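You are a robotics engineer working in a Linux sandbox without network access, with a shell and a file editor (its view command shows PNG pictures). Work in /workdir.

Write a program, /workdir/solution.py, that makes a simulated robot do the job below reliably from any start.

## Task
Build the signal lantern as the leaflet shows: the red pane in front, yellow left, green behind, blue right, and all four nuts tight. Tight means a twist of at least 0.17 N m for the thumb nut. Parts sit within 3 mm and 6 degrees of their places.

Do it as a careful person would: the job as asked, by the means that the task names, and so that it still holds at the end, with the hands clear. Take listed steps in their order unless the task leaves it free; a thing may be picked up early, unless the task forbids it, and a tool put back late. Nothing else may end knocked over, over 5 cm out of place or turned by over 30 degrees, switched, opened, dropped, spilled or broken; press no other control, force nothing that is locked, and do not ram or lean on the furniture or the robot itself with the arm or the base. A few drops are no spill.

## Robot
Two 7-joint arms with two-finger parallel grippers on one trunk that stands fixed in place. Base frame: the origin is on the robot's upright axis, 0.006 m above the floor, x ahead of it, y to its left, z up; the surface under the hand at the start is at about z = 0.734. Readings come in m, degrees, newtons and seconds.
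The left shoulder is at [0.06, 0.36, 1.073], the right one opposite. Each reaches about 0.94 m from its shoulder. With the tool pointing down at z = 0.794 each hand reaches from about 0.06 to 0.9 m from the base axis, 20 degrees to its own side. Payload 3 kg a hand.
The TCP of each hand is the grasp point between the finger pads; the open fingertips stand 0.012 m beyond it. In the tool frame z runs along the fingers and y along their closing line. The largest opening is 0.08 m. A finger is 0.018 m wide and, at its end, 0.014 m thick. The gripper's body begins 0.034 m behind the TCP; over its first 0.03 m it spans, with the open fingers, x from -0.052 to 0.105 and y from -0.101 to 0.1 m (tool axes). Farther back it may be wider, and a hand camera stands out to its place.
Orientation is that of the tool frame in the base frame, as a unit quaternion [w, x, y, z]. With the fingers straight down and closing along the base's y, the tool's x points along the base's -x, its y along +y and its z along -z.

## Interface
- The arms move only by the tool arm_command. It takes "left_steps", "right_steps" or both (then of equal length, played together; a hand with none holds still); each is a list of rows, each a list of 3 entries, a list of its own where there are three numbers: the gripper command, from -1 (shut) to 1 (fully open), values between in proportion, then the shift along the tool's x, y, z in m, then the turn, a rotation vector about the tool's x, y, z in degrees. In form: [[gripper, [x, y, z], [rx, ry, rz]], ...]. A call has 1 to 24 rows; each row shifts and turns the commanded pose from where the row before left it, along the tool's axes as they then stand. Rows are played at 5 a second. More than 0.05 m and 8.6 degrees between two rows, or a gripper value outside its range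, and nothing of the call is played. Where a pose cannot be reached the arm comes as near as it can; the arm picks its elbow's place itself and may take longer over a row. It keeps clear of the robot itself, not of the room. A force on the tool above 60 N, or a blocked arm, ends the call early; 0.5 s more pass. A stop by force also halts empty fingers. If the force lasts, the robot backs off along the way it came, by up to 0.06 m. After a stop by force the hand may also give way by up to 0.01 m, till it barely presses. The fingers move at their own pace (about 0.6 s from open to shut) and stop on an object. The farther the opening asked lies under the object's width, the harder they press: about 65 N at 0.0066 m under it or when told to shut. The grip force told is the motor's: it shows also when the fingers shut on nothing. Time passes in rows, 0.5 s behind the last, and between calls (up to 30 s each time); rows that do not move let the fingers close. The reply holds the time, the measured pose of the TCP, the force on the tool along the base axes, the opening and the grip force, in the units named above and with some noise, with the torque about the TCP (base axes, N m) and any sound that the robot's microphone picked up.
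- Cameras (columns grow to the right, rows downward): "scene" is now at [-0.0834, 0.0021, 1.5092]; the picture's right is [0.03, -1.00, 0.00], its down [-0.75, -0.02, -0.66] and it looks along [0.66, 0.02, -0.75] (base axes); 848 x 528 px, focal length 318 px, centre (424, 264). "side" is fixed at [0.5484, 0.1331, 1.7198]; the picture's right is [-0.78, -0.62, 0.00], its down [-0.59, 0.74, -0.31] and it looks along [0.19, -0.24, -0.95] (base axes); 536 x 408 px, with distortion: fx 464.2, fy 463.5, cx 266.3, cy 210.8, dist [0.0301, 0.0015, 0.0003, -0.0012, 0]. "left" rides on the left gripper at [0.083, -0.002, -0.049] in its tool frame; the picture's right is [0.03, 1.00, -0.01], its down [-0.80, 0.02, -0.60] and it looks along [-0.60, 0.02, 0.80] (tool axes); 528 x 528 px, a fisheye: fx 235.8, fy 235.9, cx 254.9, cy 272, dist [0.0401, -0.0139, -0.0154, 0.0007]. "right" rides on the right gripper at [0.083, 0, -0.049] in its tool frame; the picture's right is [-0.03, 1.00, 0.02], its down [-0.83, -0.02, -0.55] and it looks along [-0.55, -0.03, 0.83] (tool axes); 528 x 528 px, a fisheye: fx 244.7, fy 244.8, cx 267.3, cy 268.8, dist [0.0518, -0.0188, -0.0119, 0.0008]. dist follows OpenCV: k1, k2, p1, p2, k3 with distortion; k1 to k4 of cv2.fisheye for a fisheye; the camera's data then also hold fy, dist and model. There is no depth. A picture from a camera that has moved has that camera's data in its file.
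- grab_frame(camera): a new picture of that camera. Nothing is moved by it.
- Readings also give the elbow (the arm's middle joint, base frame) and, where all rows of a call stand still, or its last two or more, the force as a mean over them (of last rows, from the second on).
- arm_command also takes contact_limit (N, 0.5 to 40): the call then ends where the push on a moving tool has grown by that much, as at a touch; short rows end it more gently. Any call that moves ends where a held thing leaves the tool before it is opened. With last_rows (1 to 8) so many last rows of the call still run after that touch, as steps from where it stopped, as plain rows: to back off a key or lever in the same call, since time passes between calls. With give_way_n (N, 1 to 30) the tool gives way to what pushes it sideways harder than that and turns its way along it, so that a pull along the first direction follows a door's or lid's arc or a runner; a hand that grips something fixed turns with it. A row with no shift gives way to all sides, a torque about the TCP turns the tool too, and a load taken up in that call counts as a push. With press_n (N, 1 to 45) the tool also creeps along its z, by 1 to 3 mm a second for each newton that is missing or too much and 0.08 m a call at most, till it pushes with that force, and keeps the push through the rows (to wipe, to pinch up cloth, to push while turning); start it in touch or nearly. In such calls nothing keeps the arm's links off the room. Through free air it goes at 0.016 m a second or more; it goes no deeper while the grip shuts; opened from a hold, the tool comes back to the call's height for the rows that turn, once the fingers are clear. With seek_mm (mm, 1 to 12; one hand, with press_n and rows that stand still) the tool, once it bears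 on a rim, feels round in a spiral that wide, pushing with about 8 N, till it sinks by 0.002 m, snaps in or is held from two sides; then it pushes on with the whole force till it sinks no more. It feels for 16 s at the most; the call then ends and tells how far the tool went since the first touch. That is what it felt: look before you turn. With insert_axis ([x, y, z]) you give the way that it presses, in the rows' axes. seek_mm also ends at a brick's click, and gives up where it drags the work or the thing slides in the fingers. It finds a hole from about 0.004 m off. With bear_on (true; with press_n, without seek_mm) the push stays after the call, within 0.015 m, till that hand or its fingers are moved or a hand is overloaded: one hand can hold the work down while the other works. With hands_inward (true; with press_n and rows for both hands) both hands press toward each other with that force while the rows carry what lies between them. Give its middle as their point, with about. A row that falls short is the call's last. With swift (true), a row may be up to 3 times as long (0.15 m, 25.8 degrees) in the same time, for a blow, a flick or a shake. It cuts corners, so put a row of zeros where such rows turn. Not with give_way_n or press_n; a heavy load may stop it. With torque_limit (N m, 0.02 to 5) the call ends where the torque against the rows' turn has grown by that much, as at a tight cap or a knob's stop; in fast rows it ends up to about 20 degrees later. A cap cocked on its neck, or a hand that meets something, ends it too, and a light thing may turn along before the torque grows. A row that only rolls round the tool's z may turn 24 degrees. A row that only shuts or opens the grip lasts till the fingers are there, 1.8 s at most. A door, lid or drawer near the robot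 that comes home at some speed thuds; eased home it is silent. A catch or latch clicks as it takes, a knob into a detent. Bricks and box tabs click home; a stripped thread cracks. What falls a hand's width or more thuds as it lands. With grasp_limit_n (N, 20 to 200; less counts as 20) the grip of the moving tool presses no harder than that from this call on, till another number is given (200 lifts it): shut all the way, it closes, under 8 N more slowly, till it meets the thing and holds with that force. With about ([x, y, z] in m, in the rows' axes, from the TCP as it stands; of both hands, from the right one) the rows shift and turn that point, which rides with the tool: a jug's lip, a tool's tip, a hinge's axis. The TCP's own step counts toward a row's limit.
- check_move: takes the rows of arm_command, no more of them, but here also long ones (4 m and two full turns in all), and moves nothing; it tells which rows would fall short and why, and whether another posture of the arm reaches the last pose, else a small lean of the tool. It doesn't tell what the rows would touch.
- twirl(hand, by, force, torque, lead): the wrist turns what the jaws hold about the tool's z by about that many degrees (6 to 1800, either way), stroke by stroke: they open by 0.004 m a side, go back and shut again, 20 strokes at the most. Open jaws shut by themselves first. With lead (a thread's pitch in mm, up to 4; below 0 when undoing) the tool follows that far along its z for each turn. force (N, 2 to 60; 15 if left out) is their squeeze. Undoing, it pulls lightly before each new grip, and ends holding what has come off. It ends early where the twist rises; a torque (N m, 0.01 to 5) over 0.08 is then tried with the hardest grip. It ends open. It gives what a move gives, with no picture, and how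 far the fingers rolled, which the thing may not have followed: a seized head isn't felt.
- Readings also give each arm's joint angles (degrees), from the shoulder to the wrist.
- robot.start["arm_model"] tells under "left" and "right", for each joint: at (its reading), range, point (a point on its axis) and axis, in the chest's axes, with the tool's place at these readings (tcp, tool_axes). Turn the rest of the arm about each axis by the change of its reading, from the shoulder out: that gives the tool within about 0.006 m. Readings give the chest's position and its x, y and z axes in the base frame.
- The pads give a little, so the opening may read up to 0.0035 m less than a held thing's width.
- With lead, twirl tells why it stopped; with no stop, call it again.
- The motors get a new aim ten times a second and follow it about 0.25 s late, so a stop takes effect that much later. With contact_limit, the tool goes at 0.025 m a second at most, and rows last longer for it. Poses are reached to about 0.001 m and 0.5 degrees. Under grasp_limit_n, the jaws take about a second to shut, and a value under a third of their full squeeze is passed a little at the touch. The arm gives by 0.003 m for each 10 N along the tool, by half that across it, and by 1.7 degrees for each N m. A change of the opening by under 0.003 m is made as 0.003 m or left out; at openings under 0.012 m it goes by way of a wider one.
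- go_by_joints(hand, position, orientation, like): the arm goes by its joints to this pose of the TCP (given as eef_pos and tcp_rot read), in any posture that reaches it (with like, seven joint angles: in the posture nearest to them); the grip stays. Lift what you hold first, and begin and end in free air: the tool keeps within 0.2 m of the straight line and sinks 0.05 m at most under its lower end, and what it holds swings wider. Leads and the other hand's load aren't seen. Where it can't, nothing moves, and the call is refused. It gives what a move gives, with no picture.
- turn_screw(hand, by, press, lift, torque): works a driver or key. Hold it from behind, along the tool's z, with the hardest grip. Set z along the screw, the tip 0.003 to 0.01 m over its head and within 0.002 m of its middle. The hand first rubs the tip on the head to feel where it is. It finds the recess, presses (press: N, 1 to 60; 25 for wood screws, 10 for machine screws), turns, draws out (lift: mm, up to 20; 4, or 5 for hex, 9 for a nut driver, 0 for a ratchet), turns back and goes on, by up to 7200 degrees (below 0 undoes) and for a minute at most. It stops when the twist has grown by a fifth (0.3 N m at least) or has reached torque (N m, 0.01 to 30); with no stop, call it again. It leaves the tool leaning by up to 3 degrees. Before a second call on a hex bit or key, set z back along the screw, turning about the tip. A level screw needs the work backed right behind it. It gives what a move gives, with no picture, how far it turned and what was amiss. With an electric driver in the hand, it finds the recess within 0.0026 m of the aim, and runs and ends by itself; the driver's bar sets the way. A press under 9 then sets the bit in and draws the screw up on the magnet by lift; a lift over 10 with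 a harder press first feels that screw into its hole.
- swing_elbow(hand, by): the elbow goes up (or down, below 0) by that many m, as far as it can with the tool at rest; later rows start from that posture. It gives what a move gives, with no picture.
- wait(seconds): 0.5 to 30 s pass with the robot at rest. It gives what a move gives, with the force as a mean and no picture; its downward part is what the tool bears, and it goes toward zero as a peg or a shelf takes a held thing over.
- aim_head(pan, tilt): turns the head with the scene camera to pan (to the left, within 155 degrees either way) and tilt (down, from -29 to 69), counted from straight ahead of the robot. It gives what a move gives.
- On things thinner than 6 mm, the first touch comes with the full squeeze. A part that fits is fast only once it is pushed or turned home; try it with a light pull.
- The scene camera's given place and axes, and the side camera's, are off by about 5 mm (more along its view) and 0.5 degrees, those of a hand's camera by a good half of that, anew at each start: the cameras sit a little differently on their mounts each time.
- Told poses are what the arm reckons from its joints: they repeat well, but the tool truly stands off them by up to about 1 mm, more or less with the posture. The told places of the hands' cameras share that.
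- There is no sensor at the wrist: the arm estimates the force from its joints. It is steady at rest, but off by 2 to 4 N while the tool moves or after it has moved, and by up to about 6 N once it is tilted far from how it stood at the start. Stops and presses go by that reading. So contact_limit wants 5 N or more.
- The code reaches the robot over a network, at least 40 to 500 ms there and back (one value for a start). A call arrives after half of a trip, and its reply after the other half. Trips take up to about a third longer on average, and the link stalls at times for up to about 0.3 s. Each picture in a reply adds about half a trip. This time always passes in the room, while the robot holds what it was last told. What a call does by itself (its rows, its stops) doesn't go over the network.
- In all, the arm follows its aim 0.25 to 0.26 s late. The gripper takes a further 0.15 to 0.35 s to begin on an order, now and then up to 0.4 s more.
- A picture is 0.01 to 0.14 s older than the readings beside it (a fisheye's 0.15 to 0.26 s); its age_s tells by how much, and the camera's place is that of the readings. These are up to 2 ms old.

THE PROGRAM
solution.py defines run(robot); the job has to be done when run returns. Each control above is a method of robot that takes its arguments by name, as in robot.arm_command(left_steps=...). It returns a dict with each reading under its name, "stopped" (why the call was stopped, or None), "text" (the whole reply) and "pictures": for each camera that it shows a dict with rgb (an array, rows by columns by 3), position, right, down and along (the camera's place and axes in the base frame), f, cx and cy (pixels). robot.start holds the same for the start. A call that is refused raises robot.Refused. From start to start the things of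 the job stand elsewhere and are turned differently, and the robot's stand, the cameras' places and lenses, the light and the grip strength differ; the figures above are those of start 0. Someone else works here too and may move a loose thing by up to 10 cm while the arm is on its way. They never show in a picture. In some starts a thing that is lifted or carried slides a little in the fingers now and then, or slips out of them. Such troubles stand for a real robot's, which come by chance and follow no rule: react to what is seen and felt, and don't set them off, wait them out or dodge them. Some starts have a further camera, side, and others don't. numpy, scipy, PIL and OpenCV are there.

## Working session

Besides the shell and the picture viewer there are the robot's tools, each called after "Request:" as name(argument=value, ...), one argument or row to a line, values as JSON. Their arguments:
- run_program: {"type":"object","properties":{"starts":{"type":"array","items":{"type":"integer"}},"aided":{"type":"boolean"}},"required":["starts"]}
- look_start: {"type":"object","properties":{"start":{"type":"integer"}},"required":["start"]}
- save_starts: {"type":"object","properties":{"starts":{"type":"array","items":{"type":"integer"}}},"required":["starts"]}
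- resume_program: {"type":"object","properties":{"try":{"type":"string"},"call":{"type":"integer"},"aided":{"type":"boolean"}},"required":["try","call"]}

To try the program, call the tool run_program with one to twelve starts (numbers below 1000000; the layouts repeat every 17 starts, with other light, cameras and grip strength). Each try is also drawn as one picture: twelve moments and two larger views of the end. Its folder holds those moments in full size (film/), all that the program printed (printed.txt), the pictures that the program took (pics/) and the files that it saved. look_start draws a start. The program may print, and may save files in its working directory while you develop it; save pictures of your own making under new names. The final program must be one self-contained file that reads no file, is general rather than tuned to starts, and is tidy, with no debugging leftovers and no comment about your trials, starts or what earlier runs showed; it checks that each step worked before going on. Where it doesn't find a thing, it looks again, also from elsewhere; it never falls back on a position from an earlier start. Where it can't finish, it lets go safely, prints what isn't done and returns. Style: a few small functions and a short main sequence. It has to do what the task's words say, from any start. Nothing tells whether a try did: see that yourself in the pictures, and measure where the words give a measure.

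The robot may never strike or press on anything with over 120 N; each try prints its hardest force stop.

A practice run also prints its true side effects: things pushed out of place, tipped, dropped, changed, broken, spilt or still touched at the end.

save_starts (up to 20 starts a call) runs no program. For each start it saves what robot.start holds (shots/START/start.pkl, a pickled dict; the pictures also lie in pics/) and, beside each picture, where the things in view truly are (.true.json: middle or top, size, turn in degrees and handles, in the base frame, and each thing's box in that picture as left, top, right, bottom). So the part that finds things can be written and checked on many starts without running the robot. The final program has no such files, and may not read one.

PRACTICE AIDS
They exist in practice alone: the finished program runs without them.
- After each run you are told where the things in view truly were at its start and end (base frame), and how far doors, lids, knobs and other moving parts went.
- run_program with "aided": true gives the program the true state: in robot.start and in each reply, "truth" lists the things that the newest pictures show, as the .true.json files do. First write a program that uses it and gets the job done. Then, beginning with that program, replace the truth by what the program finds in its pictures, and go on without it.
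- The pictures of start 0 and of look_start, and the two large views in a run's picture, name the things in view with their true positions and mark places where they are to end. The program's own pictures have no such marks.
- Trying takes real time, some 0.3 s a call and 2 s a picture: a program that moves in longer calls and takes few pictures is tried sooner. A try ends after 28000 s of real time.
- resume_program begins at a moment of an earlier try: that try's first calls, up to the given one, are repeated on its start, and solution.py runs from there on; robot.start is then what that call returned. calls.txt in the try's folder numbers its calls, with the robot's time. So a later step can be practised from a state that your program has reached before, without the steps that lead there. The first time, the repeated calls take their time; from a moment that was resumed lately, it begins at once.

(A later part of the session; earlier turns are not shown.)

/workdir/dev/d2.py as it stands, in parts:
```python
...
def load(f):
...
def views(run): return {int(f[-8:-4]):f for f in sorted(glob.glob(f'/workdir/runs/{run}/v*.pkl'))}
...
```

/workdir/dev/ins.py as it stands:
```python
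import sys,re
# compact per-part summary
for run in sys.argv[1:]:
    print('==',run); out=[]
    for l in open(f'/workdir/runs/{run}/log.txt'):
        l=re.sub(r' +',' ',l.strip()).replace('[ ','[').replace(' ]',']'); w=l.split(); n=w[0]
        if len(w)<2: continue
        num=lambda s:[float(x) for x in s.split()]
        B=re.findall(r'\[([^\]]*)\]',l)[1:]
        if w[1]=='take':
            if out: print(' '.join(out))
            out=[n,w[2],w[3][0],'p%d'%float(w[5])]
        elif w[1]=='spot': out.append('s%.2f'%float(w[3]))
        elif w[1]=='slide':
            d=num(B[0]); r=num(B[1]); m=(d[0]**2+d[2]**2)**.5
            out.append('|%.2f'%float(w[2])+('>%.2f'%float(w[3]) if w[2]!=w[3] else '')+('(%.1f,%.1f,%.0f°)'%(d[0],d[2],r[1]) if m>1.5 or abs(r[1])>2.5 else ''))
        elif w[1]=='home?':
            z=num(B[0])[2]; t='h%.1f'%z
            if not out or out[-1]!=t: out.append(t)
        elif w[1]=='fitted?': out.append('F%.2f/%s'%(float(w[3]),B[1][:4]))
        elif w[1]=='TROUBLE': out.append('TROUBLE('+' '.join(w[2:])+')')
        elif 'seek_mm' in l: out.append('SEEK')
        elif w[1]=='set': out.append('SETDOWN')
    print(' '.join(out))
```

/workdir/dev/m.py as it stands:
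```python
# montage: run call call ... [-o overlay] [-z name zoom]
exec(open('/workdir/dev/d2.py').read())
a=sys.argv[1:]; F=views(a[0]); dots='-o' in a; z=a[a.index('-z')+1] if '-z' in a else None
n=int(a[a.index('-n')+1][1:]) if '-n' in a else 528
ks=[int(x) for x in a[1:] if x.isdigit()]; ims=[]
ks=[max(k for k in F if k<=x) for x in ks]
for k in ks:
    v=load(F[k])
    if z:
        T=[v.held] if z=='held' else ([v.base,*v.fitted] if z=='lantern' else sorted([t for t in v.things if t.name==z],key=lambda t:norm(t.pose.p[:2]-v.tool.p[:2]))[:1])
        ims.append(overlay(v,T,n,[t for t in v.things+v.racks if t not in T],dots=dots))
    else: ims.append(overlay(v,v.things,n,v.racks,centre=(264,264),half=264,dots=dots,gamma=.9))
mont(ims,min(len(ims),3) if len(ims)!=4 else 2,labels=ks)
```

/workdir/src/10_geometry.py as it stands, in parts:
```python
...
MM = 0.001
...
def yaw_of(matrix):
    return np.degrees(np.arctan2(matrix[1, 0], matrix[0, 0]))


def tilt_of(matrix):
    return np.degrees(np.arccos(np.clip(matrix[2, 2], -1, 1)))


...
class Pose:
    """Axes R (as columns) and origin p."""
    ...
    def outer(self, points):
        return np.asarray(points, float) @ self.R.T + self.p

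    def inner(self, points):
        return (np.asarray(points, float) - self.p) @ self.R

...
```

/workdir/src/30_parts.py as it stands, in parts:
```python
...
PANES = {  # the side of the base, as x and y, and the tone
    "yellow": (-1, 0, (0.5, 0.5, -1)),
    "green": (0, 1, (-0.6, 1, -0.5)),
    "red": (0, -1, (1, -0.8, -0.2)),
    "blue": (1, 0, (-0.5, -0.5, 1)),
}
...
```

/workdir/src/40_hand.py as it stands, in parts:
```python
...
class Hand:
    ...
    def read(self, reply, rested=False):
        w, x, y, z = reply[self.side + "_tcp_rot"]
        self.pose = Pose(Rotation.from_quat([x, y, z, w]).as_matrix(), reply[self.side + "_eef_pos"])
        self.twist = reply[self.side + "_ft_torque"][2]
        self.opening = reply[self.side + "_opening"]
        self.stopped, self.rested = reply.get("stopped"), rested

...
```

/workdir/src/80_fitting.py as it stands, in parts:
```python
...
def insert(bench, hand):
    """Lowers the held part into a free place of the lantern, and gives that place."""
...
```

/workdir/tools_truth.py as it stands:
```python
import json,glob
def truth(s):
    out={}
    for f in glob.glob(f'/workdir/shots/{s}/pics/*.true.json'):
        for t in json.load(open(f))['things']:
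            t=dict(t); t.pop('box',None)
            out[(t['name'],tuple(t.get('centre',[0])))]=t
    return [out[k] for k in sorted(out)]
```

View /workdir/runs/017_start6/film.png

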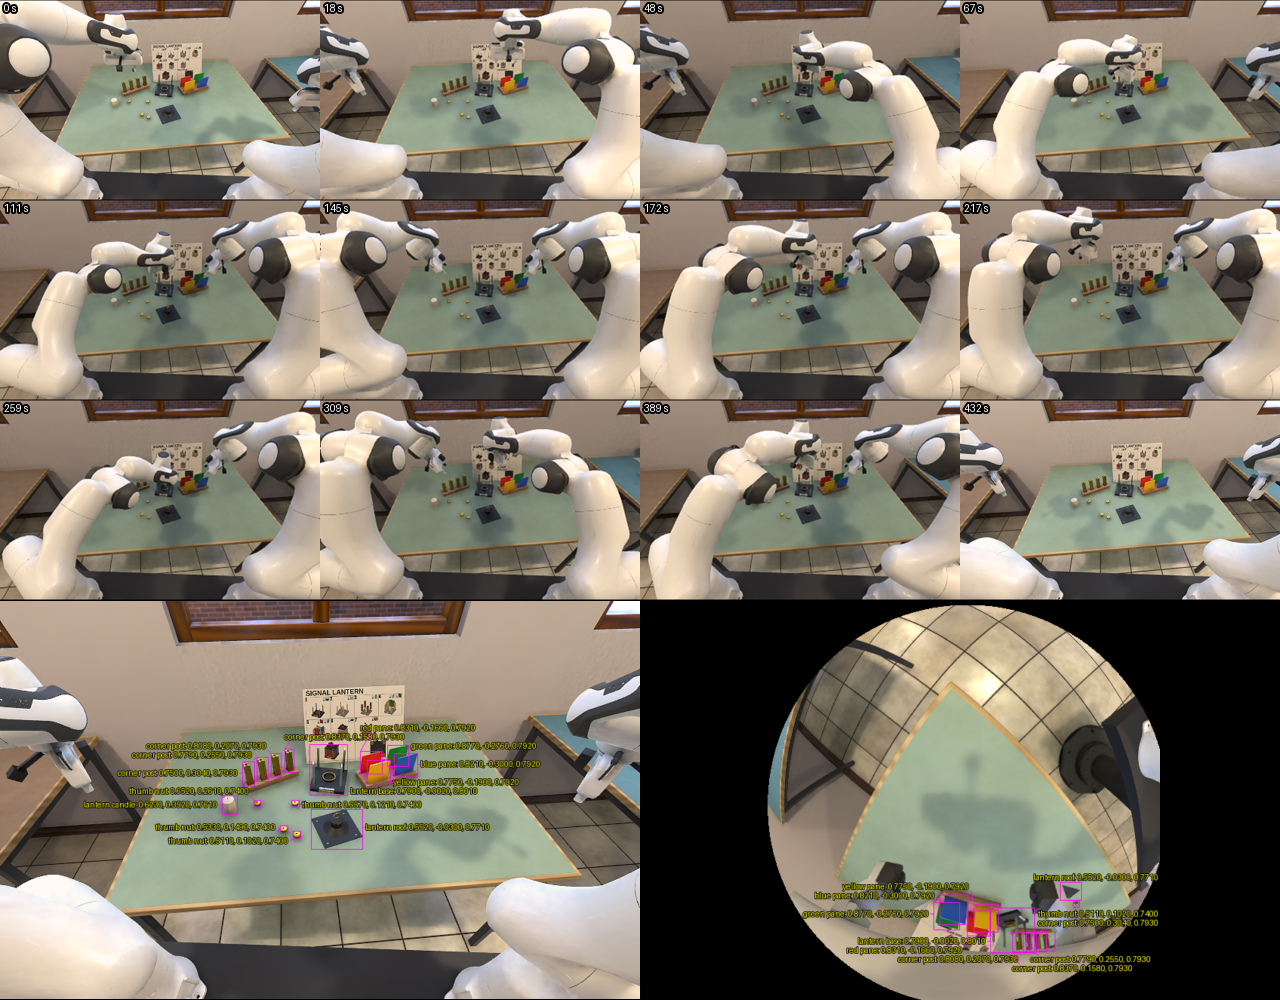

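```bash
cd /workdir && grep -E '^\[(4[0-6]|86|123|160|197)\]' runs/017_start6/log.txt | cut -c1-230; python3 -c "
from tools_truth import truth
for s in (6,7,10,12): print([ (t['size'],t['foot_top_z']) for t in truth(s) if 'base' in t['name']])"; grep calib runs/017_*/log.txt | cut -c1-400; echo; grep -A12 'take base' runs/017_start12/log.txt | cut -c1-200; python3 dev/ins.py 017_start7 017_start10 017_start12
```

```text
[41]    . arm_command left {} p [778.8  17.3 994.3] F [ 0.4 -2.1  0.3] T [ 0.14  0.01 -0.13] w 0.08 0.0 left hand out of reach, approached as far as the arm can: row 7 (row 7: the arm is stretched; short by 0.004 m and 7.0 degrees
[44] spot base 0.8625 [ 0.191 -0.182 -0.   ] vs truth [0.5 0.1 2.1] yaw -97.5/-97.0 tilt 0.0/0
[46]    . arm_command left {} p [787.7   5.8 834.4] F [ 1.8 -0.9 -0.3] T [-0.05  0.14 -0.16] w 0.067 0.1 stops so far: 1, the hardest at 60 N | stopped in row 15 (left hand): the force on the tool passed its limit at 60 N (the rea
[46] TROUBLE the left hand was stopped: stopped in row 15 (left hand): the force on the tool passed its limit at 60 N (the readings are from after the stop); the commanded pose is now the measured one
[86]    . arm_command left {'contact_limit': 8} p [790.1  -1.6 787.5] F [1.9 0.1 2.6] T [-0.2   0.23 -0.14] w 0.067 0.0 stops so far: 1, the hardest at 60 N | stopped in row 4 (left hand): TOUCH
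[86] TROUBLE the fingers met something beside the base
[123]    . arm_command left {'contact_limit': 8} p [792.   -1.8 786.2] F [ 1.5 -2.2  0.4] T [ 0.02  0.13 -0.19] w 0.067 0.1 stops so far: 1, the hardest at 60 N | stopped in row 4 (left hand): TOUCH
[123] TROUBLE the fingers met something beside the base
[160]    . arm_command left {'contact_limit': 8} p [791.   -1.6 786.5] F [ 2.  -1.1  0.9] T [-0.1   0.21 -0.13] w 0.067 0.1 stops so far: 1, the hardest at 60 N | stopped in row 4 (left hand): TOUCH
[160] TROUBLE the fingers met something beside the base
[197]    . arm_command left {'contact_limit': 8} p [791.2  -1.1 787. ] F [ 2.5 -0.1  1.3] T [-0.26  0.39 -0.22] w 0.067 0.1 stops so far: 1, the hardest at 60 N | stopped in row 4 (left hand): TOUCH
[197] TROUBLE the fingers met something beside the base
[([0.136, 0.136, 0.137], [0.733, 0.869])]
[([0.129, 0.129, 0.13], [0.731, 0.86])]
[([0.128, 0.128, 0.129], [0.747, 0.876])]
[([0.123, 0.123, 0.124], [0.734, 0.858])]
runs/017_start10/log.txt:[39] calib [-0.863  0.928 -2.49  -0.009  0.005  2.054 -1.987  1.01  -0.052 -0.066 -0.17   2.393 -2.951  1.189 -0.333  0.415 -0.128] [576.109  15.918 747.631] 127.6011 [0.89 0.87 0.89 0.93 0.88 0.84 0.87 0.83 0.83 0.88] 0.9824 vs truth [ 0.1 -0.1  0.9] yaw 121.2/121.0 tilt 0.0/0
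runs/017_start12/log.txt:[39] calib [-6.104  3.363 16.941 -0.255 -0.032 -3.308  0.313 -4.837  0.166 -0.045  0.19  -2.84   0.751 -6.06   0.087  0.177 -0.053] [699.509 -86.601 735.006] 122.9407 [0.9  0.85 0.87 0.9  0.87 0.88 0.9  0.89 0.9  0.84] 0.8882 vs truth [0.5 0.4 1. ] yaw -92.1/-92.0 tilt 0.0/0
runs/017_start6/log.txt:[39] calib [  9.572  -6.981 -19.115   0.007   0.06    0.15   -2.708  -0.763  -0.356  -0.036  -0.059  -3.013   0.647  -2.879   0.137  -0.215   0.229] [790.304  -1.714 735.302] 134.5798 [0.86 0.87 0.81 0.84 0.86 0.83 0.58 0.84 0.87 0.85] 0.9588 vs truth [0.3 0.3 2.1] yaw -97.6/-97.0 tilt 0.0/0
runs/017_start7/log.txt:[39] calib [-1.883 -2.156 -4.122 -0.126  0.012 -2.547  0.124 -2.674 -0.172  0.24   0.155  2.039 -1.599  0.941 -0.374 -0.084  0.349] [484.085  24.66  731.958] 128.476 [0.82 0.84 0.82 0.88 0.8  0.78 0.64 0.73 0.8  0.47] 1.0 vs truth [ 0.1 -0.3  0.7] yaw 113.0/113.0 tilt 0.0/0

[39] take base right 20 0.0 0.1031
[43] spot base 0.9205 [-0.153 -0.045 -0.   ] vs truth [0.4 0.4 1. ] yaw -92.1/-92.0 tilt 0.0/0
[47]    . arm_command right {'contact_limit': 8} p [699.6 -87.4 762.7] F [0.4 0.3 0.8] T [-0.15  0.07  0.01] w 0.063 0.1 
[48]    . arm_command right {'grasp_limit_n': 200} p [699.3 -86.5 763.3] F [ 0.8 -0.2  1.9] T [-0.11  0.56  0.2 ] w 0.0464 50.0 
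[50]    . arm_command right {'contact_limit': 35} p [699.7 -86.  791.4] F [  0.6   0.5 -23.5] T [-0.19  0.08 -0.18] w 0.0464 49.7 
[53]    . arm_command right {'contact_limit': 19} p [540.1  89.8 771.5] F [  0.3   0.2 -23.3] T [-0.16  0.02 -0.1 ] w 0.0466 50.1 
[54]    . arm_command right {'contact_limit': 17} p [540.6  89.8 766.5] F [  1.1   0.3 -21.9] T [-0.12 -0.07 -0.04] w 0.0466 50.3 stopped in row 10 (right hand): TOUCH
[54] set down base [ 0.655 -0.346  3.3  ]
[56]    . arm_command right {'contact_limit': 10} p [539.3  89.4 790.5] F [-0.1  0.1  0.9] T [ 0.05 -0.03 -0.3 ] w 0.0546 0.1 
[61] spot base 0.9142 [1.154 0.773 0.   ] vs truth [0.2 0.8 1. ] yaw -92.1/-92.0 tilt 0.0/0
[61] plan candle [inf] 24
[61] plan candle [4.2] 48
[61] take candle right -34 32.0 0.0164
== 017_start7
[39] candle l p0 s0.98 |0.96 |0.90 h0.9 F0.90/0
[78] post l p0 s0.96 |0.87 |0.86 h0.0 F0.89/0
[117] post l p0 s0.94 |0.88 |0.88 h0.2 F0.87/0
[154] post l p0 s0.90 |0.96 |0.98 h0.3 F0.90/0
[189] post l p0 s0.97 |0.96(-2.3,1.5,0°) |0.95 h0.1 F0.92/0
[224] yellow r p0 s0.75
[228] yellow r p0 s0.82 |0.23>0.61(-20.7,1.5,-2°) |0.70 h0.5 F0.51/0
[260] green r p9 s0.74 |0.30>0.33(5.1,8.0,13°) |0.40(2.2,0.6,-0°) h86.3 |0.45>0.45(2.1,4.9,4°) h82.1 h81.7 |0.44(-0.5,-1.7,1°) h82.0 |0.53 h81.1 h81.0 |0.43 h-3.0 |0.00>0.66(1.4,2.3,16°) h-6.5 |0.30(-4.1,4.4,-9°) h63.8 |0.41>0.45(1.4,-1.4,5°) h65.6 h65.2 |0.34 h0.1 TROUBLE(the lantern is no longer where it was) s0.33 F0.48/0
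[392] red r p0 s0.75
[396] red r p0 s0.67 |0.89(-5.8,-0.8,-3°) |0.89(-2.3,1.4,2°) h-0.7 F0.72/0
[430] blue r p0 s0.60
[433] blue r p0 s0.74
[436] blue r p0 s0.72
[439] blue r p0 s0.75
[442] blue r p0 s0.77
[445] blue r p0 s0.76 TROUBLE(no grip on the blue suits its place) s0.35 F0.72/0 |0.87(3.5,1.2,0°) |0.90 h99.4 |0.94 h100.1 h99.4 |0.91 h99.3 |0.92 h99.9 h99.5 |0.91 h100.0 |0.91 h100.3 h100.0 |0.93 h100.5 |0.91 h100.5 h100.4 |0.92 h100.5 |0.92 h100.2 h99.6 |0.90 h100.1 |0.91 h100.3 h99.5 TROUBLE(the blue does not go into its place) s0.35 F0.68/0 |0.96 |0.98 h99.7 |0.98 h99.8 h99.3 |0.90 h99.9 |0.93 h100.3 h99.7 |0.90 h100.3 |0.91 h100.2 h99.8 |0.90 h99.1 |0.89 h99.3 h98.7 |0.94 h98.7 |0.90 h99.4 h98.8 |0.89 h100.2 |0.87 h100.0 h99.5 TROUBLE(the blue does not go into its place) TROUBLE(the right hand was stopped: stopped in row 10 (right hand): the held thing left the tool; the commanded pose is now the measured one) s0.37 F0.76/0 TROUBLE(the blue is not in the right hand)
== 017_start10
[39] candle l p0 s0.93 |0.84 |0.94 h1.4 F0.93/0
[74] post l p0 s0.93 |0.92 |0.95 h0.2 F0.91/0
[109] post l p0 s0.91 |0.95 |0.94 h0.6 F0.91/0
[150] post l p0 s0.95 |0.92 |0.91 h0.0 F0.89/0
[182] post l p0 s0.90 |0.97 |0.95 h0.4 F0.95/0
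[221] yellow r p0 s0.31 |0.64(-1.6,1.0,-0°) |0.64 h0.1 F0.31/0 TROUBLE(the yellow is not seen in its place) s0.54 F0.87/0 TROUBLE(no green is to be seen that a hand can get at) s0.53 F0.87/0 TROUBLE(no green is to be seen that a hand can get at) s0.54 F0.89/0 TROUBLE(no green is to be seen that a hand can get at) s0.55 F0.89/0 TROUBLE(no green is to be seen that a hand can get at) s0.54 F0.90/0 TROUBLE(no green is to be seen that a hand can get at)
== 017_start12
[39] base r p0 s0.92 SETDOWN s0.91
[61] candle r p32 s0.89 SETDOWN
[76] candle r p0 s0.99 |0.77 |0.80 h1.7 |0.46 h0.7 F0.95/0
[118] post l p0 s0.86 |0.98 |0.97 h0.5 F0.91/0
[156] post l p8 s0.87 |0.98 |0.98 h0.4 F0.93/0
[190] post l p24 s0.92 |0.86(0.5,1.6,-2°) |0.83 h55.2 |0.80 h55.1 h54.1 |0.84 h57.0 |0.81 h57.9 h57.1 |0.84 h0.3 F0.84/0
[255] post l p24 s0.83 |0.88 |0.89 h1.5 F0.70/0
[287] yellow r p0 s0.85 |0.83 |0.84 h0.3 F0.64/0
[329] green r p0 s0.93 |0.83 |0.82 h0.4 F0.52/0
[366] red r p0 s0.90 |0.92(-1.7,1.1,-0°) |0.91 h1.5 F0.72/0
[400] blue r p0 s1.00 |0.99 |0.97 h0.4 F0.72/0
[437] roof l p0 s0.93 |0.91 |0.82 h0.1 F0.90/0
[474] nut l p0 s0.93 |0.90 |0.93 h-0.1 F0.89/0 s0.85
[617] nut l p0 s0.90 |0.97 |0.90 h0.1 F0.91/0 s0.81
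[731] nut l p0 s0.96 |0.89 |0.83 h-0.0 F0.82/0 s0.72
[850] nut r p0 s-0.00 TROUBLE(the nut is no longer where it was) s0.72 F0.92/0
[884] nut l p0 s0.97 |0.89 |0.87 h-0.1 F0.90/0 s0.67
```

```bash
cd /workdir && grep -E 'cand (yellow|green|red|blue|pane)|spot (yellow|green|red|blue|base)|take (yellow|green|red|blue)' runs/017_start7/log.txt | cut -c1-170 | head -50; python3 dev/m.py 017_start7 228 231 264 396 433 436 -o
```

```text
[39] cand yellow 0.66 [ 0.798 -0.13   0.738] 83 vs truth [ 0.1 -1.6  1.1] yaw 83.4/-97.0 tilt 0.0/0
[39] cand yellow 0.51 [ 0.807 -0.129  0.738] 96 vs truth [ 8.9 -1.4  1.1] yaw 95.7/-97.0 tilt 0.0/0
[39] cand green 0.74 [ 0.854 -0.137  0.738] 80 vs truth [-1.6 -1.2  1.1] yaw 79.6/-97.0 tilt 0.0/0
[39] cand green 0.55 [ 0.837 -0.14   0.738] 113 vs truth [-19.2  -4.    1.1] yaw 112.6/-97.0 tilt 0.0/0
[39] cand green 0.51 [ 0.83  -0.15   0.738] 134 vs truth [-26.2 -13.6   1.1] yaw 134.0/-97.0 tilt 0.0/0
[39] cand red 0.77 [ 0.782 -0.242  0.738] 83 vs truth [-0.6 -1.6  1.1] yaw 82.6/83.0 tilt 0.0/0
[39] cand blue 0.87 [ 0.839 -0.249  0.738] 86 vs truth [-2.3 -1.   1.1] yaw 85.8/83.0 tilt 0.0/0
[39] cand pane rack 0.88 [ 0.818 -0.19   0.732] 82 
[224] take yellow right 21 0.0 0.0328
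[228] spot yellow 0.7541 [-0.047 -0.059 -0.   ] vs truth [ 0.1 -1.7  1.1] yaw 82.3/-97.0 tilt 0.0/0
[228] cand yellow 0.87 [ 0.795 -0.15   0.738] -99 vs truth [ -3.  -21.9   1.1] yaw -98.8/-97.0 tilt 0.0/0
[228] take yellow right 20 0.0 0.0416
[231] spot yellow 0.823 [ 0.205 -0.901 -0.   ] vs truth [ -2.8 -22.8   1.1] yaw 81.7/-97.0 tilt 0.0/0
[260] take green right 19 9.9883 0.0107
[263] spot green 0.7397 [1.597 0.489 0.   ] vs truth [ 0.  -0.7  1.1] yaw 82.1/-97.0 tilt 0.0/0
[263] cand green 0.74 [ 0.856 -0.137  0.738] 82 vs truth [ 0.  -1.   1.1] yaw 82.0/-97.0 tilt 0.0/0
[392] spot base 0.3306 [-3.509 -3.521  0.   ] vs truth [ 1.7 -0.  -0.2] yaw 115.3/119.0 tilt 0.0/0
[392] take red right 27 0.0 0.076
[396] spot red 0.7491 [ 1.559 -0.206  0.   ] vs truth [-4.3 -1.4  1.1] yaw 81.0/82.0 tilt 0.0/6
[396] cand red 0.73 [ 0.78  -0.253  0.738] 81 vs truth [ -6.2 -13.7   1.1] yaw 81.0/82.0 tilt 0.0/6
[396] take red right 28 0.0 0.0783
[399] spot red 0.6673 [ 0.069 -0.022 -0.   ] vs truth [ -6.2 -13.7   1.1] yaw 81.0/82.0 tilt 0.0/6
[399] cand red 0.73 [ 0.783 -0.251  0.738] 85 vs truth [ -3.2 -12.3   1.1] yaw 84.8/82.0 tilt 0.0/6
[430] take blue right 33 0.0 0.0221
[433] spot blue 0.6032 [-0.707 -1.905 -0.   ] vs truth [-1.6 -4.3  1.1] yaw 89.6/84.0 tilt 0.0/6
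[433] cand blue 0.82 [ 0.833 -0.24   0.738] 84 vs truth [-3.9  5.8  1.1] yaw 84.1/84.0 tilt 0.0/6
[433] take blue right 30 0.0 0.0238
[436] spot blue 0.7396 [-0.23  -0.517 -0.   ] vs truth [-4.1  5.3  1.1] yaw 84.1/84.0 tilt 0.0/6
[436] cand blue 0.78 [ 0.835 -0.233  0.738] 87 vs truth [-1.7 12.9  1.1] yaw 86.5/84.0 tilt 0.0/6
[436] take blue right 32 0.0 0.0205
[439] spot blue 0.7164 [ 1.004 -0.323 -0.   ] vs truth [-0.7 12.6  1.1] yaw 90.0/84.0 tilt 0.0/6
[439] cand blue 0.81 [ 0.833 -0.24   0.738] -96 vs truth [-3.9  5.8  1.1] yaw -96.0/84.0 tilt 0.0/6
[439] take blue right 30 0.0 0.0238
[442] spot blue 0.7466 [ 0.273  0.565 -0.   ] vs truth [-3.6  6.4  1.1] yaw 84.0/84.0 tilt 0.0/6
[442] cand blue 0.77 [ 0.835 -0.226  0.738] 84 vs truth [-2.3 19.6  1.1] yaw 84.0/84.0 tilt 0.0/6
[442] take blue right 29 0.0 0.02
[445] spot blue 0.7709 [-0.562 -0.732 -0.   ] vs truth [-2.8 18.8  1.1] yaw 83.9/84.0 tilt 0.0/6
[445] cand blue 0.8 [ 0.835 -0.239  0.738] 87 vs truth [-2.   6.6  1.1] yaw 87.2/84.0 tilt 0.0/6
[445] take blue right 33 0.0 0.0218
[448] spot blue 0.7631 [-1.908 -1.72  -0.   ] vs truth [-3.9  4.9  1.1] yaw 84.1/84.0 tilt 0.0/6
[448] cand blue 0.76 [ 0.833 -0.241  0.738] -96 vs truth [-3.9  4.8  1.1] yaw -95.9/84.0 tilt 0.0/6
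[485] spot base 0.3503 [-0.445 -0.631  0.   ] vs truth [ 0.  -0.7  0.5] yaw 119.0/119.0 tilt 0.0/0
[485] cand pane rack 0.88 [ 0.807 -0.187  0.732] 85 
[621] spot base 0.3454 [-0.047 -0.129  0.   ] vs truth [ 0.1 -1.  -0.4] yaw 119.0/119.0 tilt 0.0/0
[763] spot base 0.3669 [-0.119  0.046  0.   ] vs truth [-0.4 -0.7 -0.2] yaw 119.3/119.0 tilt 0.0/0
```

View /workdir/pics/a.png

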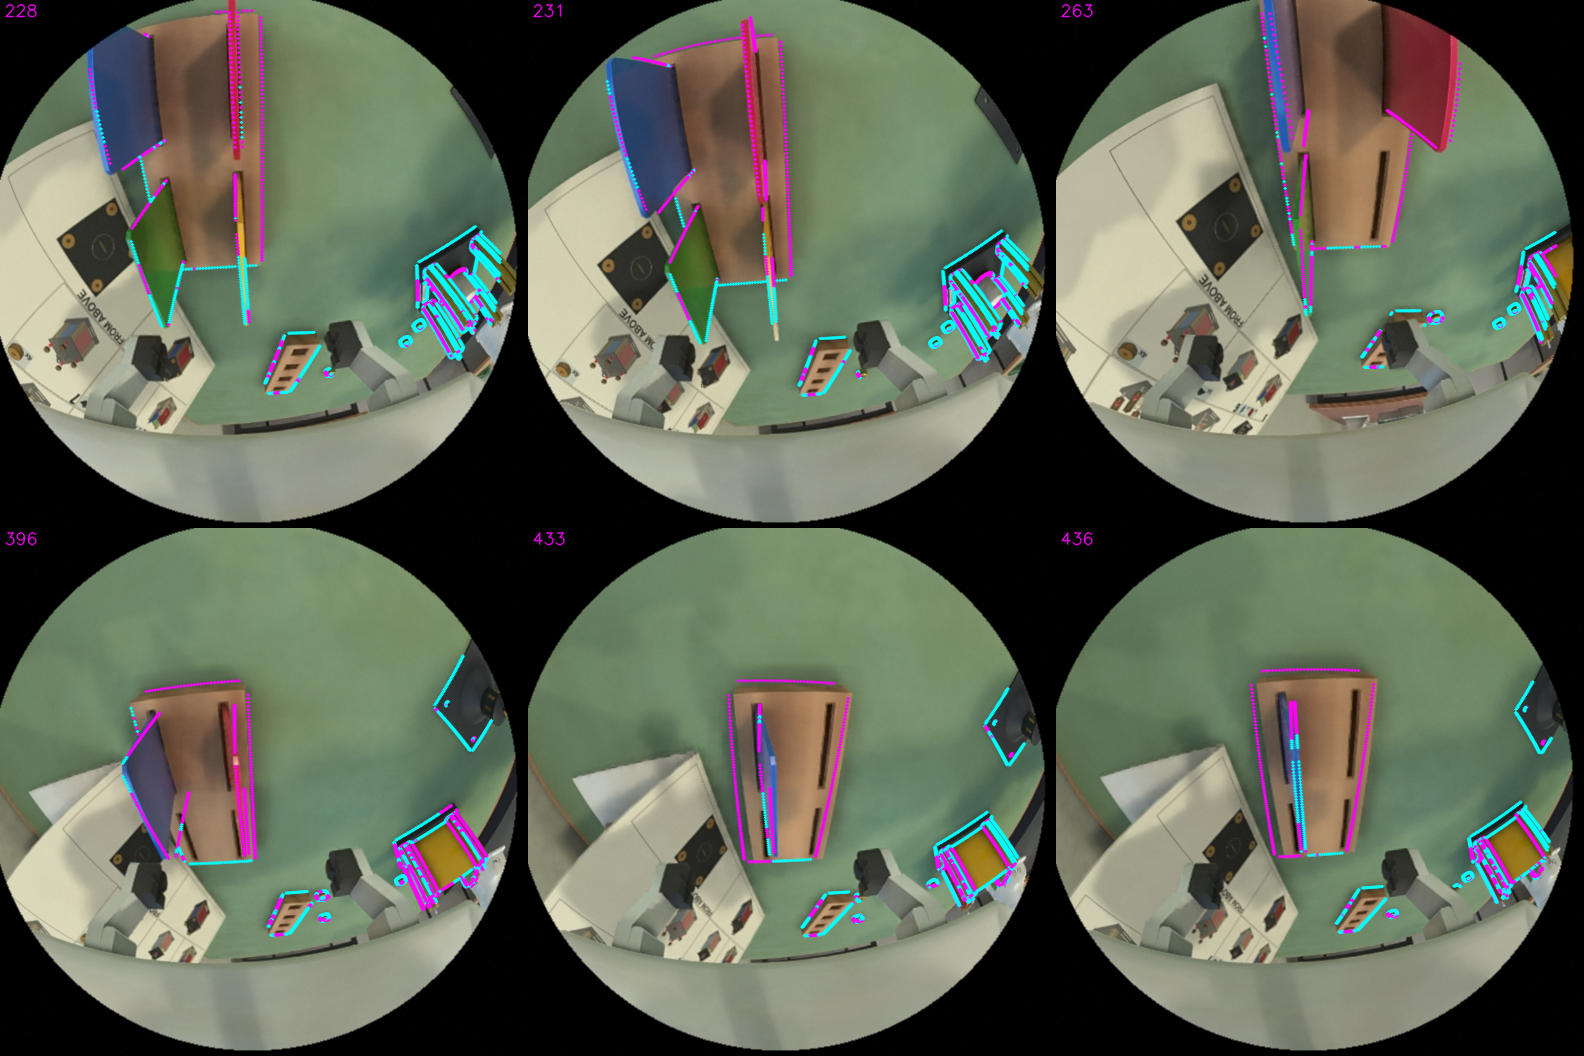

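```bash
cd /workdir && cat > dev/t20.py <<'E'
exec(open('/workdir/dev/d2.py').read())
L=pickle.load(open('dev/rooms.pkl','rb'))
for run in ('017_start7','017_start10','017_start6','017_start12'):
    F=views(run); k=sorted(F)[14]; r=pickle.load(open(F[k],'rb')); (P,boxes),=r['fixed']; s=int(run.split('start')[1])
    L[s]=(P,boxes,r['rim']); P=Pose(*P); lo,hi=boxes[0]
    print(run,'foot ends',P.outer(np.array([(0,lo[1],0),(0,hi[1],0)])*MM)[:,:2].round(3).tolist(),'lean',tilt_of(P.R).round(),'yaw',yaw_of(P.R).round(1))
    for n,p in r['loose']:
        if n in PANES: print('   ',n,(P.inner(p[1])*1000).round(),round(yaw_of(p[0])))
pickle.dump(L,open('dev/rooms.pkl','wb'))
E
python3 dev/t20.py; ls runs/017_start10/film; python3 dev/m.py 017_start10 224 227 262 265 268 271 -o
```

```text
017_start7 foot ends [[0.902, -0.256], [0.899, 0.168]] lean 28.0 yaw 0.5
    yellow [ -94. -137.  -43.] 83
    green [ -44. -145.  -17.] 80
    red [-109. -248.  -51.] 83
    blue [ -59. -256.  -24.] 86
017_start10 foot ends [[0.964, -0.176], [0.921, 0.23]] lean 25.0 yaw 6.0
    yellow [-156. -164.  -66.] 89
    green [-100. -168.  -40.] 92
    red [-110. -279.  -45.] 95
    blue [-160. -276.  -68.] 92
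017_start6 foot ends [[0.952, -0.33], [0.902, 0.103]] lean 27.0 yaw 6.5
    yellow [-145. -276.  -67.] 114
    green [ -62. -373.  -25.] 111
    red [ -92. -259.  -40.] 113
    blue [-115. -390.  -52.] 112
017_start12 foot ends [[0.925, -0.31], [0.963, 0.129]] lean 28.0 yaw -5.0
    yellow [ -69. -296.  -30.] 87
    green [ -73. -189.  -32.] 87
    red [-122. -191.  -58.] 87
    blue [-118. -299.  -56.] 87
00_0s.png
01_23s.png
02_60s.png
03_109s.png
04_138s.png
05_175s.png
06_241s.png
07_300s.png
08_375s.png
09_462s.png
10_641s.png
11_722s.png
```

View /workdir/pics/a.png

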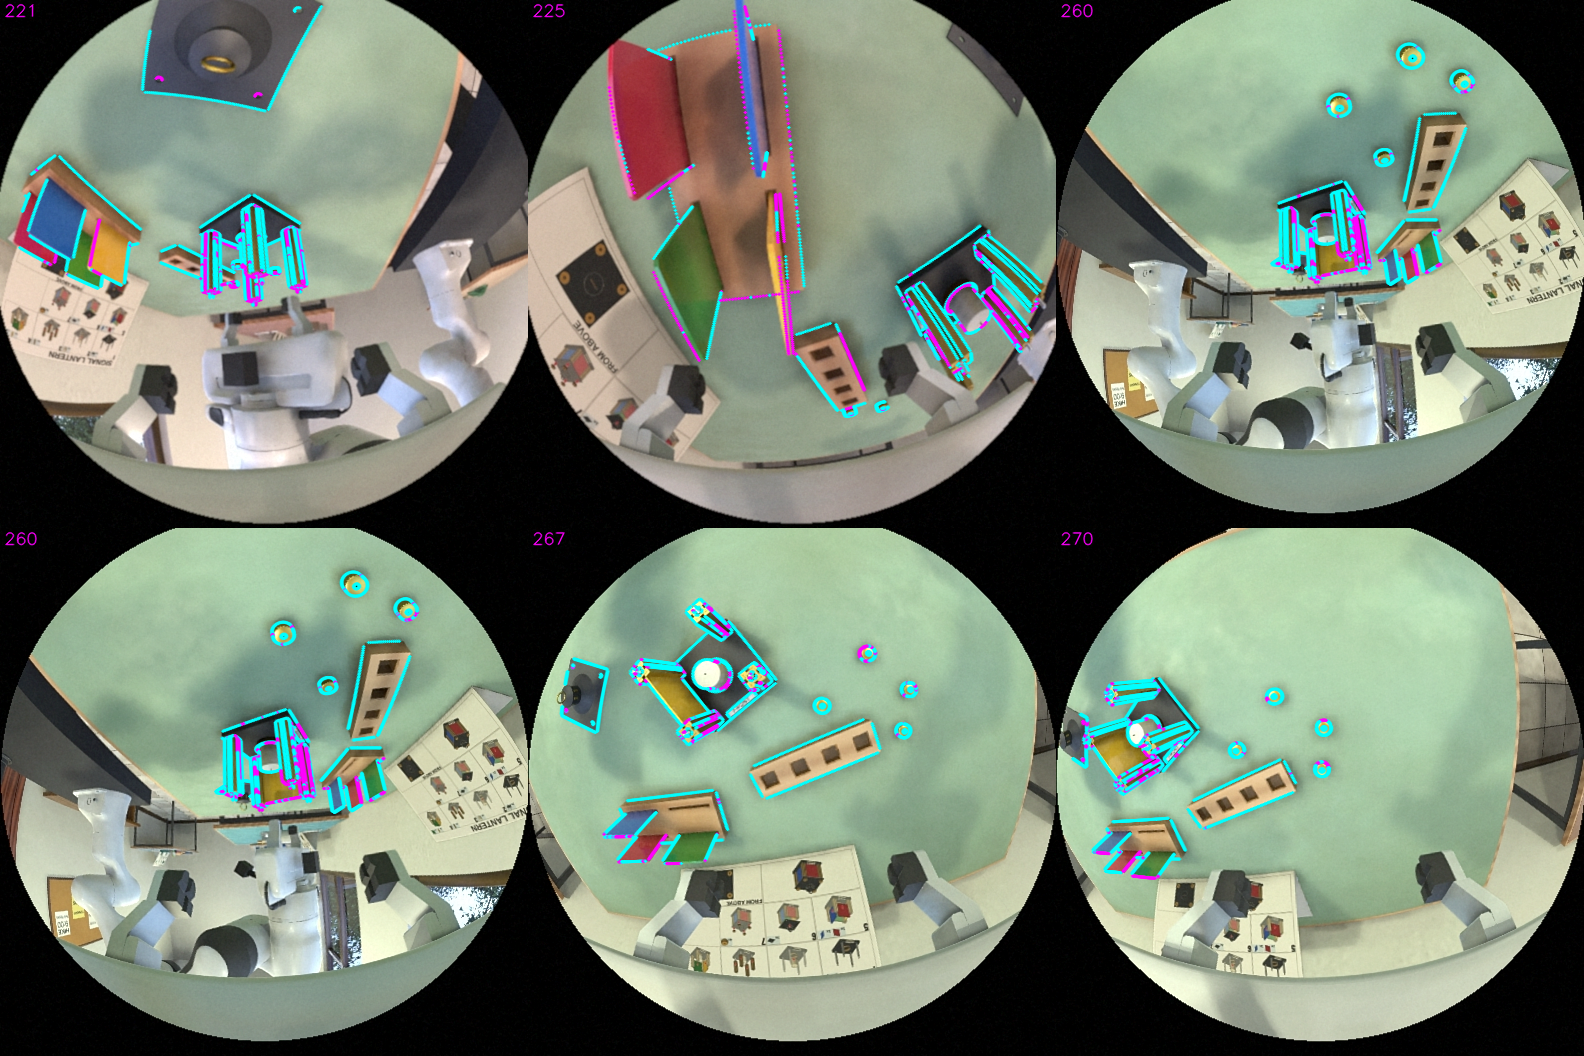

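```bash
cd /workdir && grep -E 'cand (yellow|green|red|blue|pane)|spot (yellow|green|red|blue|base)|take (yellow|green|red|blue)|plan green|again' runs/017_start10/log.txt | cut -c1-250 | head -40
```

```text
[39] cand yellow 0.69 [ 0.784 -0.083  0.754] 89 vs truth [-3.2 -0.5  1.4] yaw 89.2/92.0 tilt 0.0/0
[39] cand green 0.83 [ 0.845 -0.08   0.754] 92 vs truth [ 0.1 -0.3  1.4] yaw 92.3/-88.0 tilt 0.0/0
[39] cand green 0.54 [ 0.822 -0.093  0.754] 140 vs truth [-22.6 -13.4   1.4] yaw 139.6/-88.0 tilt 0.0/0
[39] cand red 0.71 [ 0.846 -0.192  0.754] 95 vs truth [-2.8  0.2  1.4] yaw 95.5/92.0 tilt 0.0/0
[39] cand blue 0.8 [ 0.791 -0.194  0.754] 92 vs truth [ 0.2 -0.3  1.4] yaw 92.2/-88.0 tilt 0.0/0
[39] cand pane rack 0.96 [ 0.817 -0.137  0.748] 92 
[39] cand pane rack 0.58 [0.745 0.152 0.748] 108 
[221] take yellow right 23 0.0 0.0316
[225] spot yellow 0.3103 [1.13 0.48 0.  ] vs truth [-2.  -0.   1.4] yaw 88.9/92.0 tilt 0.0/0
[225] cand yellow 0.92 [ 0.787 -0.085  0.754] 92 vs truth [-0.2 -2.5  1.4] yaw 92.0/92.0 tilt 0.0/0
[290] spot base 0.5405 [-0.103  0.211  0.   ] vs truth [-0.  -0.   0.8] yaw 121.0/121.0 tilt 0.0/0
[290] again [('roof', 0.97), ('green', 0.88), ('red', 0.86), ('blue', 0.97), ('pane rack', 0.98), ('post rack', 0.99), ('nut', 0.96), ('nut', 0.93), ('nut', 0.9), ('nut', 0.92)]
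[290] plan green [inf] 24
[318] spot base 0.5348 [-0.109  0.335  0.   ] vs truth [-0.   0.1  0.8] yaw 121.1/121.0 tilt 0.0/0
[318] again [('roof', 0.96), ('green', 0.89), ('red', 0.88), ('blue', 0.97), ('pane rack', 0.97), ('post rack', 0.98), ('nut', 0.96), ('nut', 0.9), ('nut', 0.9), ('nut', 0.93)]
[318] plan green [inf] 24
[346] spot base 0.5431 [-0.214  0.335  0.   ] vs truth [-0.1  0.1  0.8] yaw 121.1/121.0 tilt 0.0/0
[346] again [('roof', 0.99), ('green', 0.79), ('red', 0.82), ('blue', 1.0), ('pane rack', 0.97), ('post rack', 0.89), ('nut', 0.92), ('nut', 0.86), ('nut', 0.82), ('nut', 0.96)]
[346] plan green [inf] 24
[374] spot base 0.5453 [-0.264  0.287 -0.   ] vs truth [-0.2  0.1  0.8] yaw 121.0/121.0 tilt 0.0/0
[374] again [('roof', 0.99), ('green', 0.99), ('red', 0.92), ('blue', 0.95), ('pane rack', 0.99), ('post rack', 0.97), ('nut', 0.93), ('nut', 0.89), ('nut', 0.89), ('nut', 0.93)]
[374] plan green [inf] 24
[402] spot base 0.5401 [-0.25   0.322 -0.   ] vs truth [-0.2  0.1  0.8] yaw 121.0/121.0 tilt 0.0/0
[402] again [('roof', 0.99), ('green', 0.87), ('red', 0.89), ('blue', 0.96), ('pane rack', 0.98), ('post rack', 0.99), ('nut', 0.95), ('nut', 0.91), ('nut', 0.91), ('nut', 0.93)]
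[402] plan green [inf] 24
```

```bash
cd /workdir && sed -n 39,47p runs/017_start6/calls.txt | cut -c1-200; cat > dev/t21.py <<'E'
import sys; sys.path.insert(0,'/workdir')
from tools_truth import truth
import numpy as np
for s in range(17):
    T=truth(s); g=lambda n:[t for t in T if n in t['name'] and 'rack' not in t['name']]
    f=lambda n:'%s(%.2f,%.2f,%4d)'%(n[:2],*np.mean([t['centre'] for t in g(n)],0)[:2],g(n)[0]['yaw']%180)
    P=np.array([t['centre'] for t in g('post')]); d=P[0]-P[-1]
    N=np.array([t['centre'][:2] for t in g('nut')])
    print('%2d'%s,f('base'),f('candle'),f('roof'),f('pane'),f('post')[:-6],'%4d'%(np.degrees(np.arctan2(d[1],d[0]))%180),N.min(0).round(2),N.max(0).round(2),g('base')[0]['size'][0],[t for t in truth(s+17) if 'base' in t['name']][0]['size'][0])
E
python3 dev/t21.py
```

```text
39 77.4 s grab_frame
40 111.1 s arm_command
41 113.2 s arm_command
42 114.6 s arm_command
43 115.9 s wait
44 116.1 s grab_frame
45 117.6 s arm_command
46 121.3 s arm_command
47 122.6 s arm_command
 0 ba(0.71,-0.04,  87) ca(0.65,0.08, 143) ro(0.46,-0.06,  73) pa(0.79,-0.23,  76) po(0.75,0.15   95 [0.44 0.05] [0.69 0.19] 0.123 0.123
 1 ba(0.65,-0.04,  60) ca(0.78,0.10,  42) ro(0.60,-0.28,  64) pa(0.76,-0.33,  84) po(0.69,0.17   85 [0.5  0.05] [0.61 0.28] 0.124 0.124
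 2 ba(0.51,0.04,  30) ca(0.68,0.37,  84) ro(0.58,-0.17, 131) pa(0.79,-0.07,  91) po(0.82,0.19  108 [0.55 0.19] [0.67 0.33] 0.122 0.122
 3 ba(0.68,-0.03, 114) ca(0.52,-0.08,  94) ro(0.58,-0.31, 113) pa(0.81,-0.29,  84) po(0.78,0.17  101 [0.48 0.12] [0.7  0.23] 0.127 0.127
 4 ba(0.72,0.00,  94) ca(0.59,0.09, 145) ro(0.43,-0.11,  92) pa(0.69,-0.24, 117) po(0.74,0.20  103 [0.49 0.15] [0.63 0.23] 0.126 0.126
 5 ba(0.52,-0.17, 139) ca(0.56,-0.04, 179) ro(0.75,-0.25,  90) pa(0.62,-0.43,  69) po(0.77,0.04   74 [ 0.49 -0.06] [0.68 0.08] 0.126 0.126
 6 ba(0.79,-0.00,  83) ca(0.62,0.35, 138) ro(0.55,-0.03, 113) pa(0.83,-0.23, 113) po(0.79,0.23  120 [0.51 0.1 ] [0.66 0.26] 0.136 0.136
 7 ba(0.48,0.03, 113) ca(0.74,0.01, 100) ro(0.47,-0.26, 145) pa(0.82,-0.19,  83) po(0.77,0.20   74 [0.5  0.12] [0.69 0.27] 0.129 0.129
 8 ba(0.68,-0.01, 112) ca(0.41,0.05, 132) ro(0.45,-0.22,  41) pa(0.77,-0.25,  55) po(0.78,0.22   84 [0.47 0.08] [0.66 0.2 ] 0.129 0.129
 9 ba(0.54,0.04,  68) ca(0.73,0.07, 172) ro(0.61,-0.20,  96) pa(0.78,-0.18,  93) po(0.80,0.26   95 [0.57 0.17] [0.68 0.37] 0.135 0.135
10 ba(0.58,0.02, 121) ca(0.47,0.15, 146) ro(0.54,-0.29, 151) pa(0.82,-0.14,  92) po(0.72,0.15  108 [0.56 0.17] [0.69 0.31] 0.128 0.128
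11 ba(0.75,0.03, 104) ca(0.54,0.38, 123) ro(0.49,-0.13, 115) pa(0.70,-0.20, 110) po(0.76,0.31   87 [0.48 0.12] [0.63 0.33] 0.127 0.127
12 ba(0.70,-0.09,  88) ca(0.88,-0.08, 161) ro(0.52,-0.12, 131) pa(0.82,-0.32,  87) po(0.85,0.16   98 [0.68 0.07] [0.77 0.19] 0.123 0.123
13 ba(0.77,-0.12,  94) ca(0.85,0.08,  10) ro(0.47,-0.17,  15) pa(0.72,-0.38,  80) po(0.73,0.13   88 [0.48 0.02] [0.58 0.2 ] 0.136 0.136
14 ba(0.76,0.02,   4) ca(0.65,0.36,  43) ro(0.58,0.08, 112) pa(0.82,-0.18, 108) po(0.79,0.29   87 [0.5  0.21] [0.64 0.29] 0.131 0.131
15 ba(0.55,0.00,  88) ca(0.82,0.01, 178) ro(0.48,-0.19, 124) pa(0.74,-0.15, 124) po(0.72,0.18   92 [0.55 0.14] [0.66 0.23] 0.125 0.125
16 ba(0.71,-0.08,   2) ca(0.49,-0.23, 103) ro(0.47,-0.05, 122) pa(0.74,-0.33, 108) po(0.72,0.15   93 [0.52 0.08] [0.62 0.13] 0.132 0.132
```

```bash
cd /workdir && awk -F'[][]' '$2>=198 && $2<=250' runs/017_start12/log.txt | grep -v play | cut -c1-210 | sed 's/arm_command//; s/contact_limit/cl/'
```

```text
[198]    .  left {'cl': 8} p [851.1 136.2 828.5] F [-1.2 -1.9 -1.5] T [ 0.02 -0.02  0.14] w 0.0358 0.1 
[199]    .  left {'grasp_limit_n': 40} p [850.9 135.7 828.7] F [-2.4 -2.1 -1. ] T [-0.04 -0.09  0.17] w 0.0205 39.9 
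[201]    .  left {'cl': 35} p [850.6 136.5 855.9] F [-1.4 -0.6 -3.1] T [-0.17 -0.18 -0.03] w 0.0205 39.8 
[205] slide 0.8577 0.8577 [0.518 0.069 1.599] [ 0.068 -1.613 -0.111]
[205] sight [ 0.23 -0.01 -0.54  0.02 -0.06  0.01 -0.49 -0.6   0.05 -0.03 -0.63  0.05  0.38] 0.86 [0.92 0.72 0.87 0.84 0.83 0.82 0.94 0.72]
[205]      base vs truth [-0.2 -0.3  0.1] yaw -92.0/-92.0 tilt 0.0/0 | held vs truth [ 0.   1.7 -0.4] yaw -1.7/88.0 tilt 1.6/0
[209] slide 0.8339 0.8339 [-0.496  0.038 -0.17 ] [-0.057  0.587 -0.065]
[209] sight [ 0.35 -0.03 -0.24 -0.02 -0.23  0.01 -0.09  0.16  0.03  0.03 -0.72  0.29  0.4 ] 0.88 [0.93 0.64 0.89 0.84 0.89 0.81 0.94 0.67]
[209]      base vs truth [-0.3 -0.1  0.2] yaw -92.0/-92.0 tilt 0.0/0 | held vs truth [-0.6  1.8  0.6] yaw -2.1/88.0 tilt 0.2/1
[213]    .  left {'cl': 7} p [589.6 134.3 942. ] F [ 0.  -2.6 -0.9] T [0.19 0.02 0.11] w 0.0205 39.2 
[214]    .  left {'cl': 10} p [589.7 134.9 892.7] F [ 0.3 -1.3 -0.2] T [0.04 0.15 0.  ] w 0.0205 39.5 stopped in row 15 (left hand): TOUCH
[214] home? post [ 0.528  0.681 55.164]
[217] slide 0.7971 0.7971 [-0.237  0.419  0.032] [ 0.087  0.344 -0.018]
[217] sight [-0.07  0.02 -0.07  0.02  0.1  -0.02  0.62 -0.28  0.12 -0.15 -0.22  0.18  0.4 ] 0.89 [0.94 0.49 0.84 0.84 0.94 0.81 0.97 0.72]
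[217]      base vs truth [ 0.3 -0.4  0.3] yaw -92.2/-92.0 tilt 0.0/0 | held vs truth [ 0.   1.1 -0.1] yaw -2.0/88.0 tilt 0.1/1
[217] home? post [ 0.42   0.595 55.094]
[218]    .  left {'cl': 10} p [589.8 134.8 891.6] F [-0.7 -1.4 -0.8] T [ 0.03 -0.1   0.17] w 0.0205 39.6 stopped in row 3 (left hand): TOUCH
[218] home? post [ 0.32   0.695 54.094]
[219]    .  left {'cl': 40} p [589.  133.7 952.7] F [-1.1 -2.  -0.2] T [ 0.03 -0.05 -0.01] w 0.0205 40.1 
[223] slide 0.8402 0.8402 [-0.184 -0.14   0.861] [-0.115 -0.272 -0.054]
[223] sight [ 0.25 -0.03 -0.09 -0.02 -0.18  0.01 -0.32 -0.24 -0.16 -0.06 -0.53  0.27  0.18] 0.88 [0.95 0.62 0.88 0.87 0.88 0.81 0.94 0.68]
[223]      base vs truth [ 0.  -0.6  0.1] yaw -92.2/-92.0 tilt 0.0/0 | held vs truth [ 0.1  0.5 -1. ] yaw -1.9/88.0 tilt 0.3/1
[231]    .  left {'cl': 7} p [589.8 133.5 942.6] F [-1.4 -2.4  0. ] T [ 0.21 -0.2   0.15] w 0.0205 39.5 
[232]    .  left {'cl': 10} p [589.9 134.6 895.1] F [-1.3 -2.3 -0.3] T [ 0.02 -0.03  0.04] w 0.0205 39.8 stopped in row 14 (left hand): TOUCH
[232] home? post [ 0.518  0.561 57.015]
[235] slide 0.811 0.811 [-0.266 -0.041 -0.37 ] [-0.029  0.218 -0.048]
[235] sight [-0.04  0.01 -0.33  0.02  0.14 -0.02  0.13 -0.05  0.08 -0.03 -0.47  0.23  0.37] 0.9 [0.93 0.53 0.85 0.85 0.95 0.81 0.96 0.68]
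[235]      base vs truth [ 0.1 -0.7  0.2] yaw -92.3/-92.0 tilt 0.0/0 | held vs truth [-0.1  0.8 -0.3] yaw -2.0/88.0 tilt 0.3/1
[235] home? post [ 0.529  0.515 57.892]
[236]    .  left {'cl': 10} p [589.9 134.6 894.5] F [-1.6  0.8  0.7] T [-0.12 -0.08 -0.04] w 0.0205 40.4 stopped in row 2 (left hand): TOUCH
[236] home? post [ 0.329  0.615 57.092]
[237]    .  left {'cl': 40} p [589.2 133.7 952.7] F [-1.8  0.3  1.3] T [-0.18 -0.13 -0.1 ] w 0.0205 39.7 
[241] slide 0.8418 0.8418 [0.062 0.101 0.433] [-0.029 -0.002 -0.037]
[241] sight [ 0.19 -0.01 -0.1  -0.   -0.13  0.01  0.09  0.17 -0.04  0.04 -0.33  0.31  0.29] 0.88 [0.94 0.64 0.88 0.87 0.88 0.81 0.93 0.74]
[241]      base vs truth [ 0.2 -0.5  0.2] yaw -92.2/-92.0 tilt 0.0/0 | held vs truth [-0.5  1.   0. ] yaw -2.4/87.0 tilt 0.4/1
[245]    .  left {'cl': 7} p [589.7 135.1 943.2] F [-1.  -1.   1.9] T [ 0.01 -0.12 -0.13] w 0.0205 39.4 
[246]    .  left {'cl': 10} p [590.1 135.5 850.1] F [0.4 1.9 2.1] T [-0.37 -0.16  0.2 ] w 0.0205 39.4 
[247]    .  left {'cl': 10} p [589.7 135.6 841.4] F [0.8 2.1 0.8] T [-0.07 -0.23  0.08] w 0.0205 39.5 
[248]    .  left {'cl': 7} p [589.7 135.6 838.1] F [-3.4 -2.2  0.5] T [ 0.02 -0.47  0.2 ] w 0.0205 39.4 stopped in row 8 (left hand): TOUCH
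[248] home? post [0.159 1.51  0.325]
[248] home? post [0.159 1.51  0.325]
[248] home? post [0.159 1.51  0.325]
[250]    .  left {'cl': 10} p [589.8 134.6 863. ] F [-1.6 -3.   1.1] T [ 0.18 -0.24  0.1 ] w 0.0285 0.1 
```

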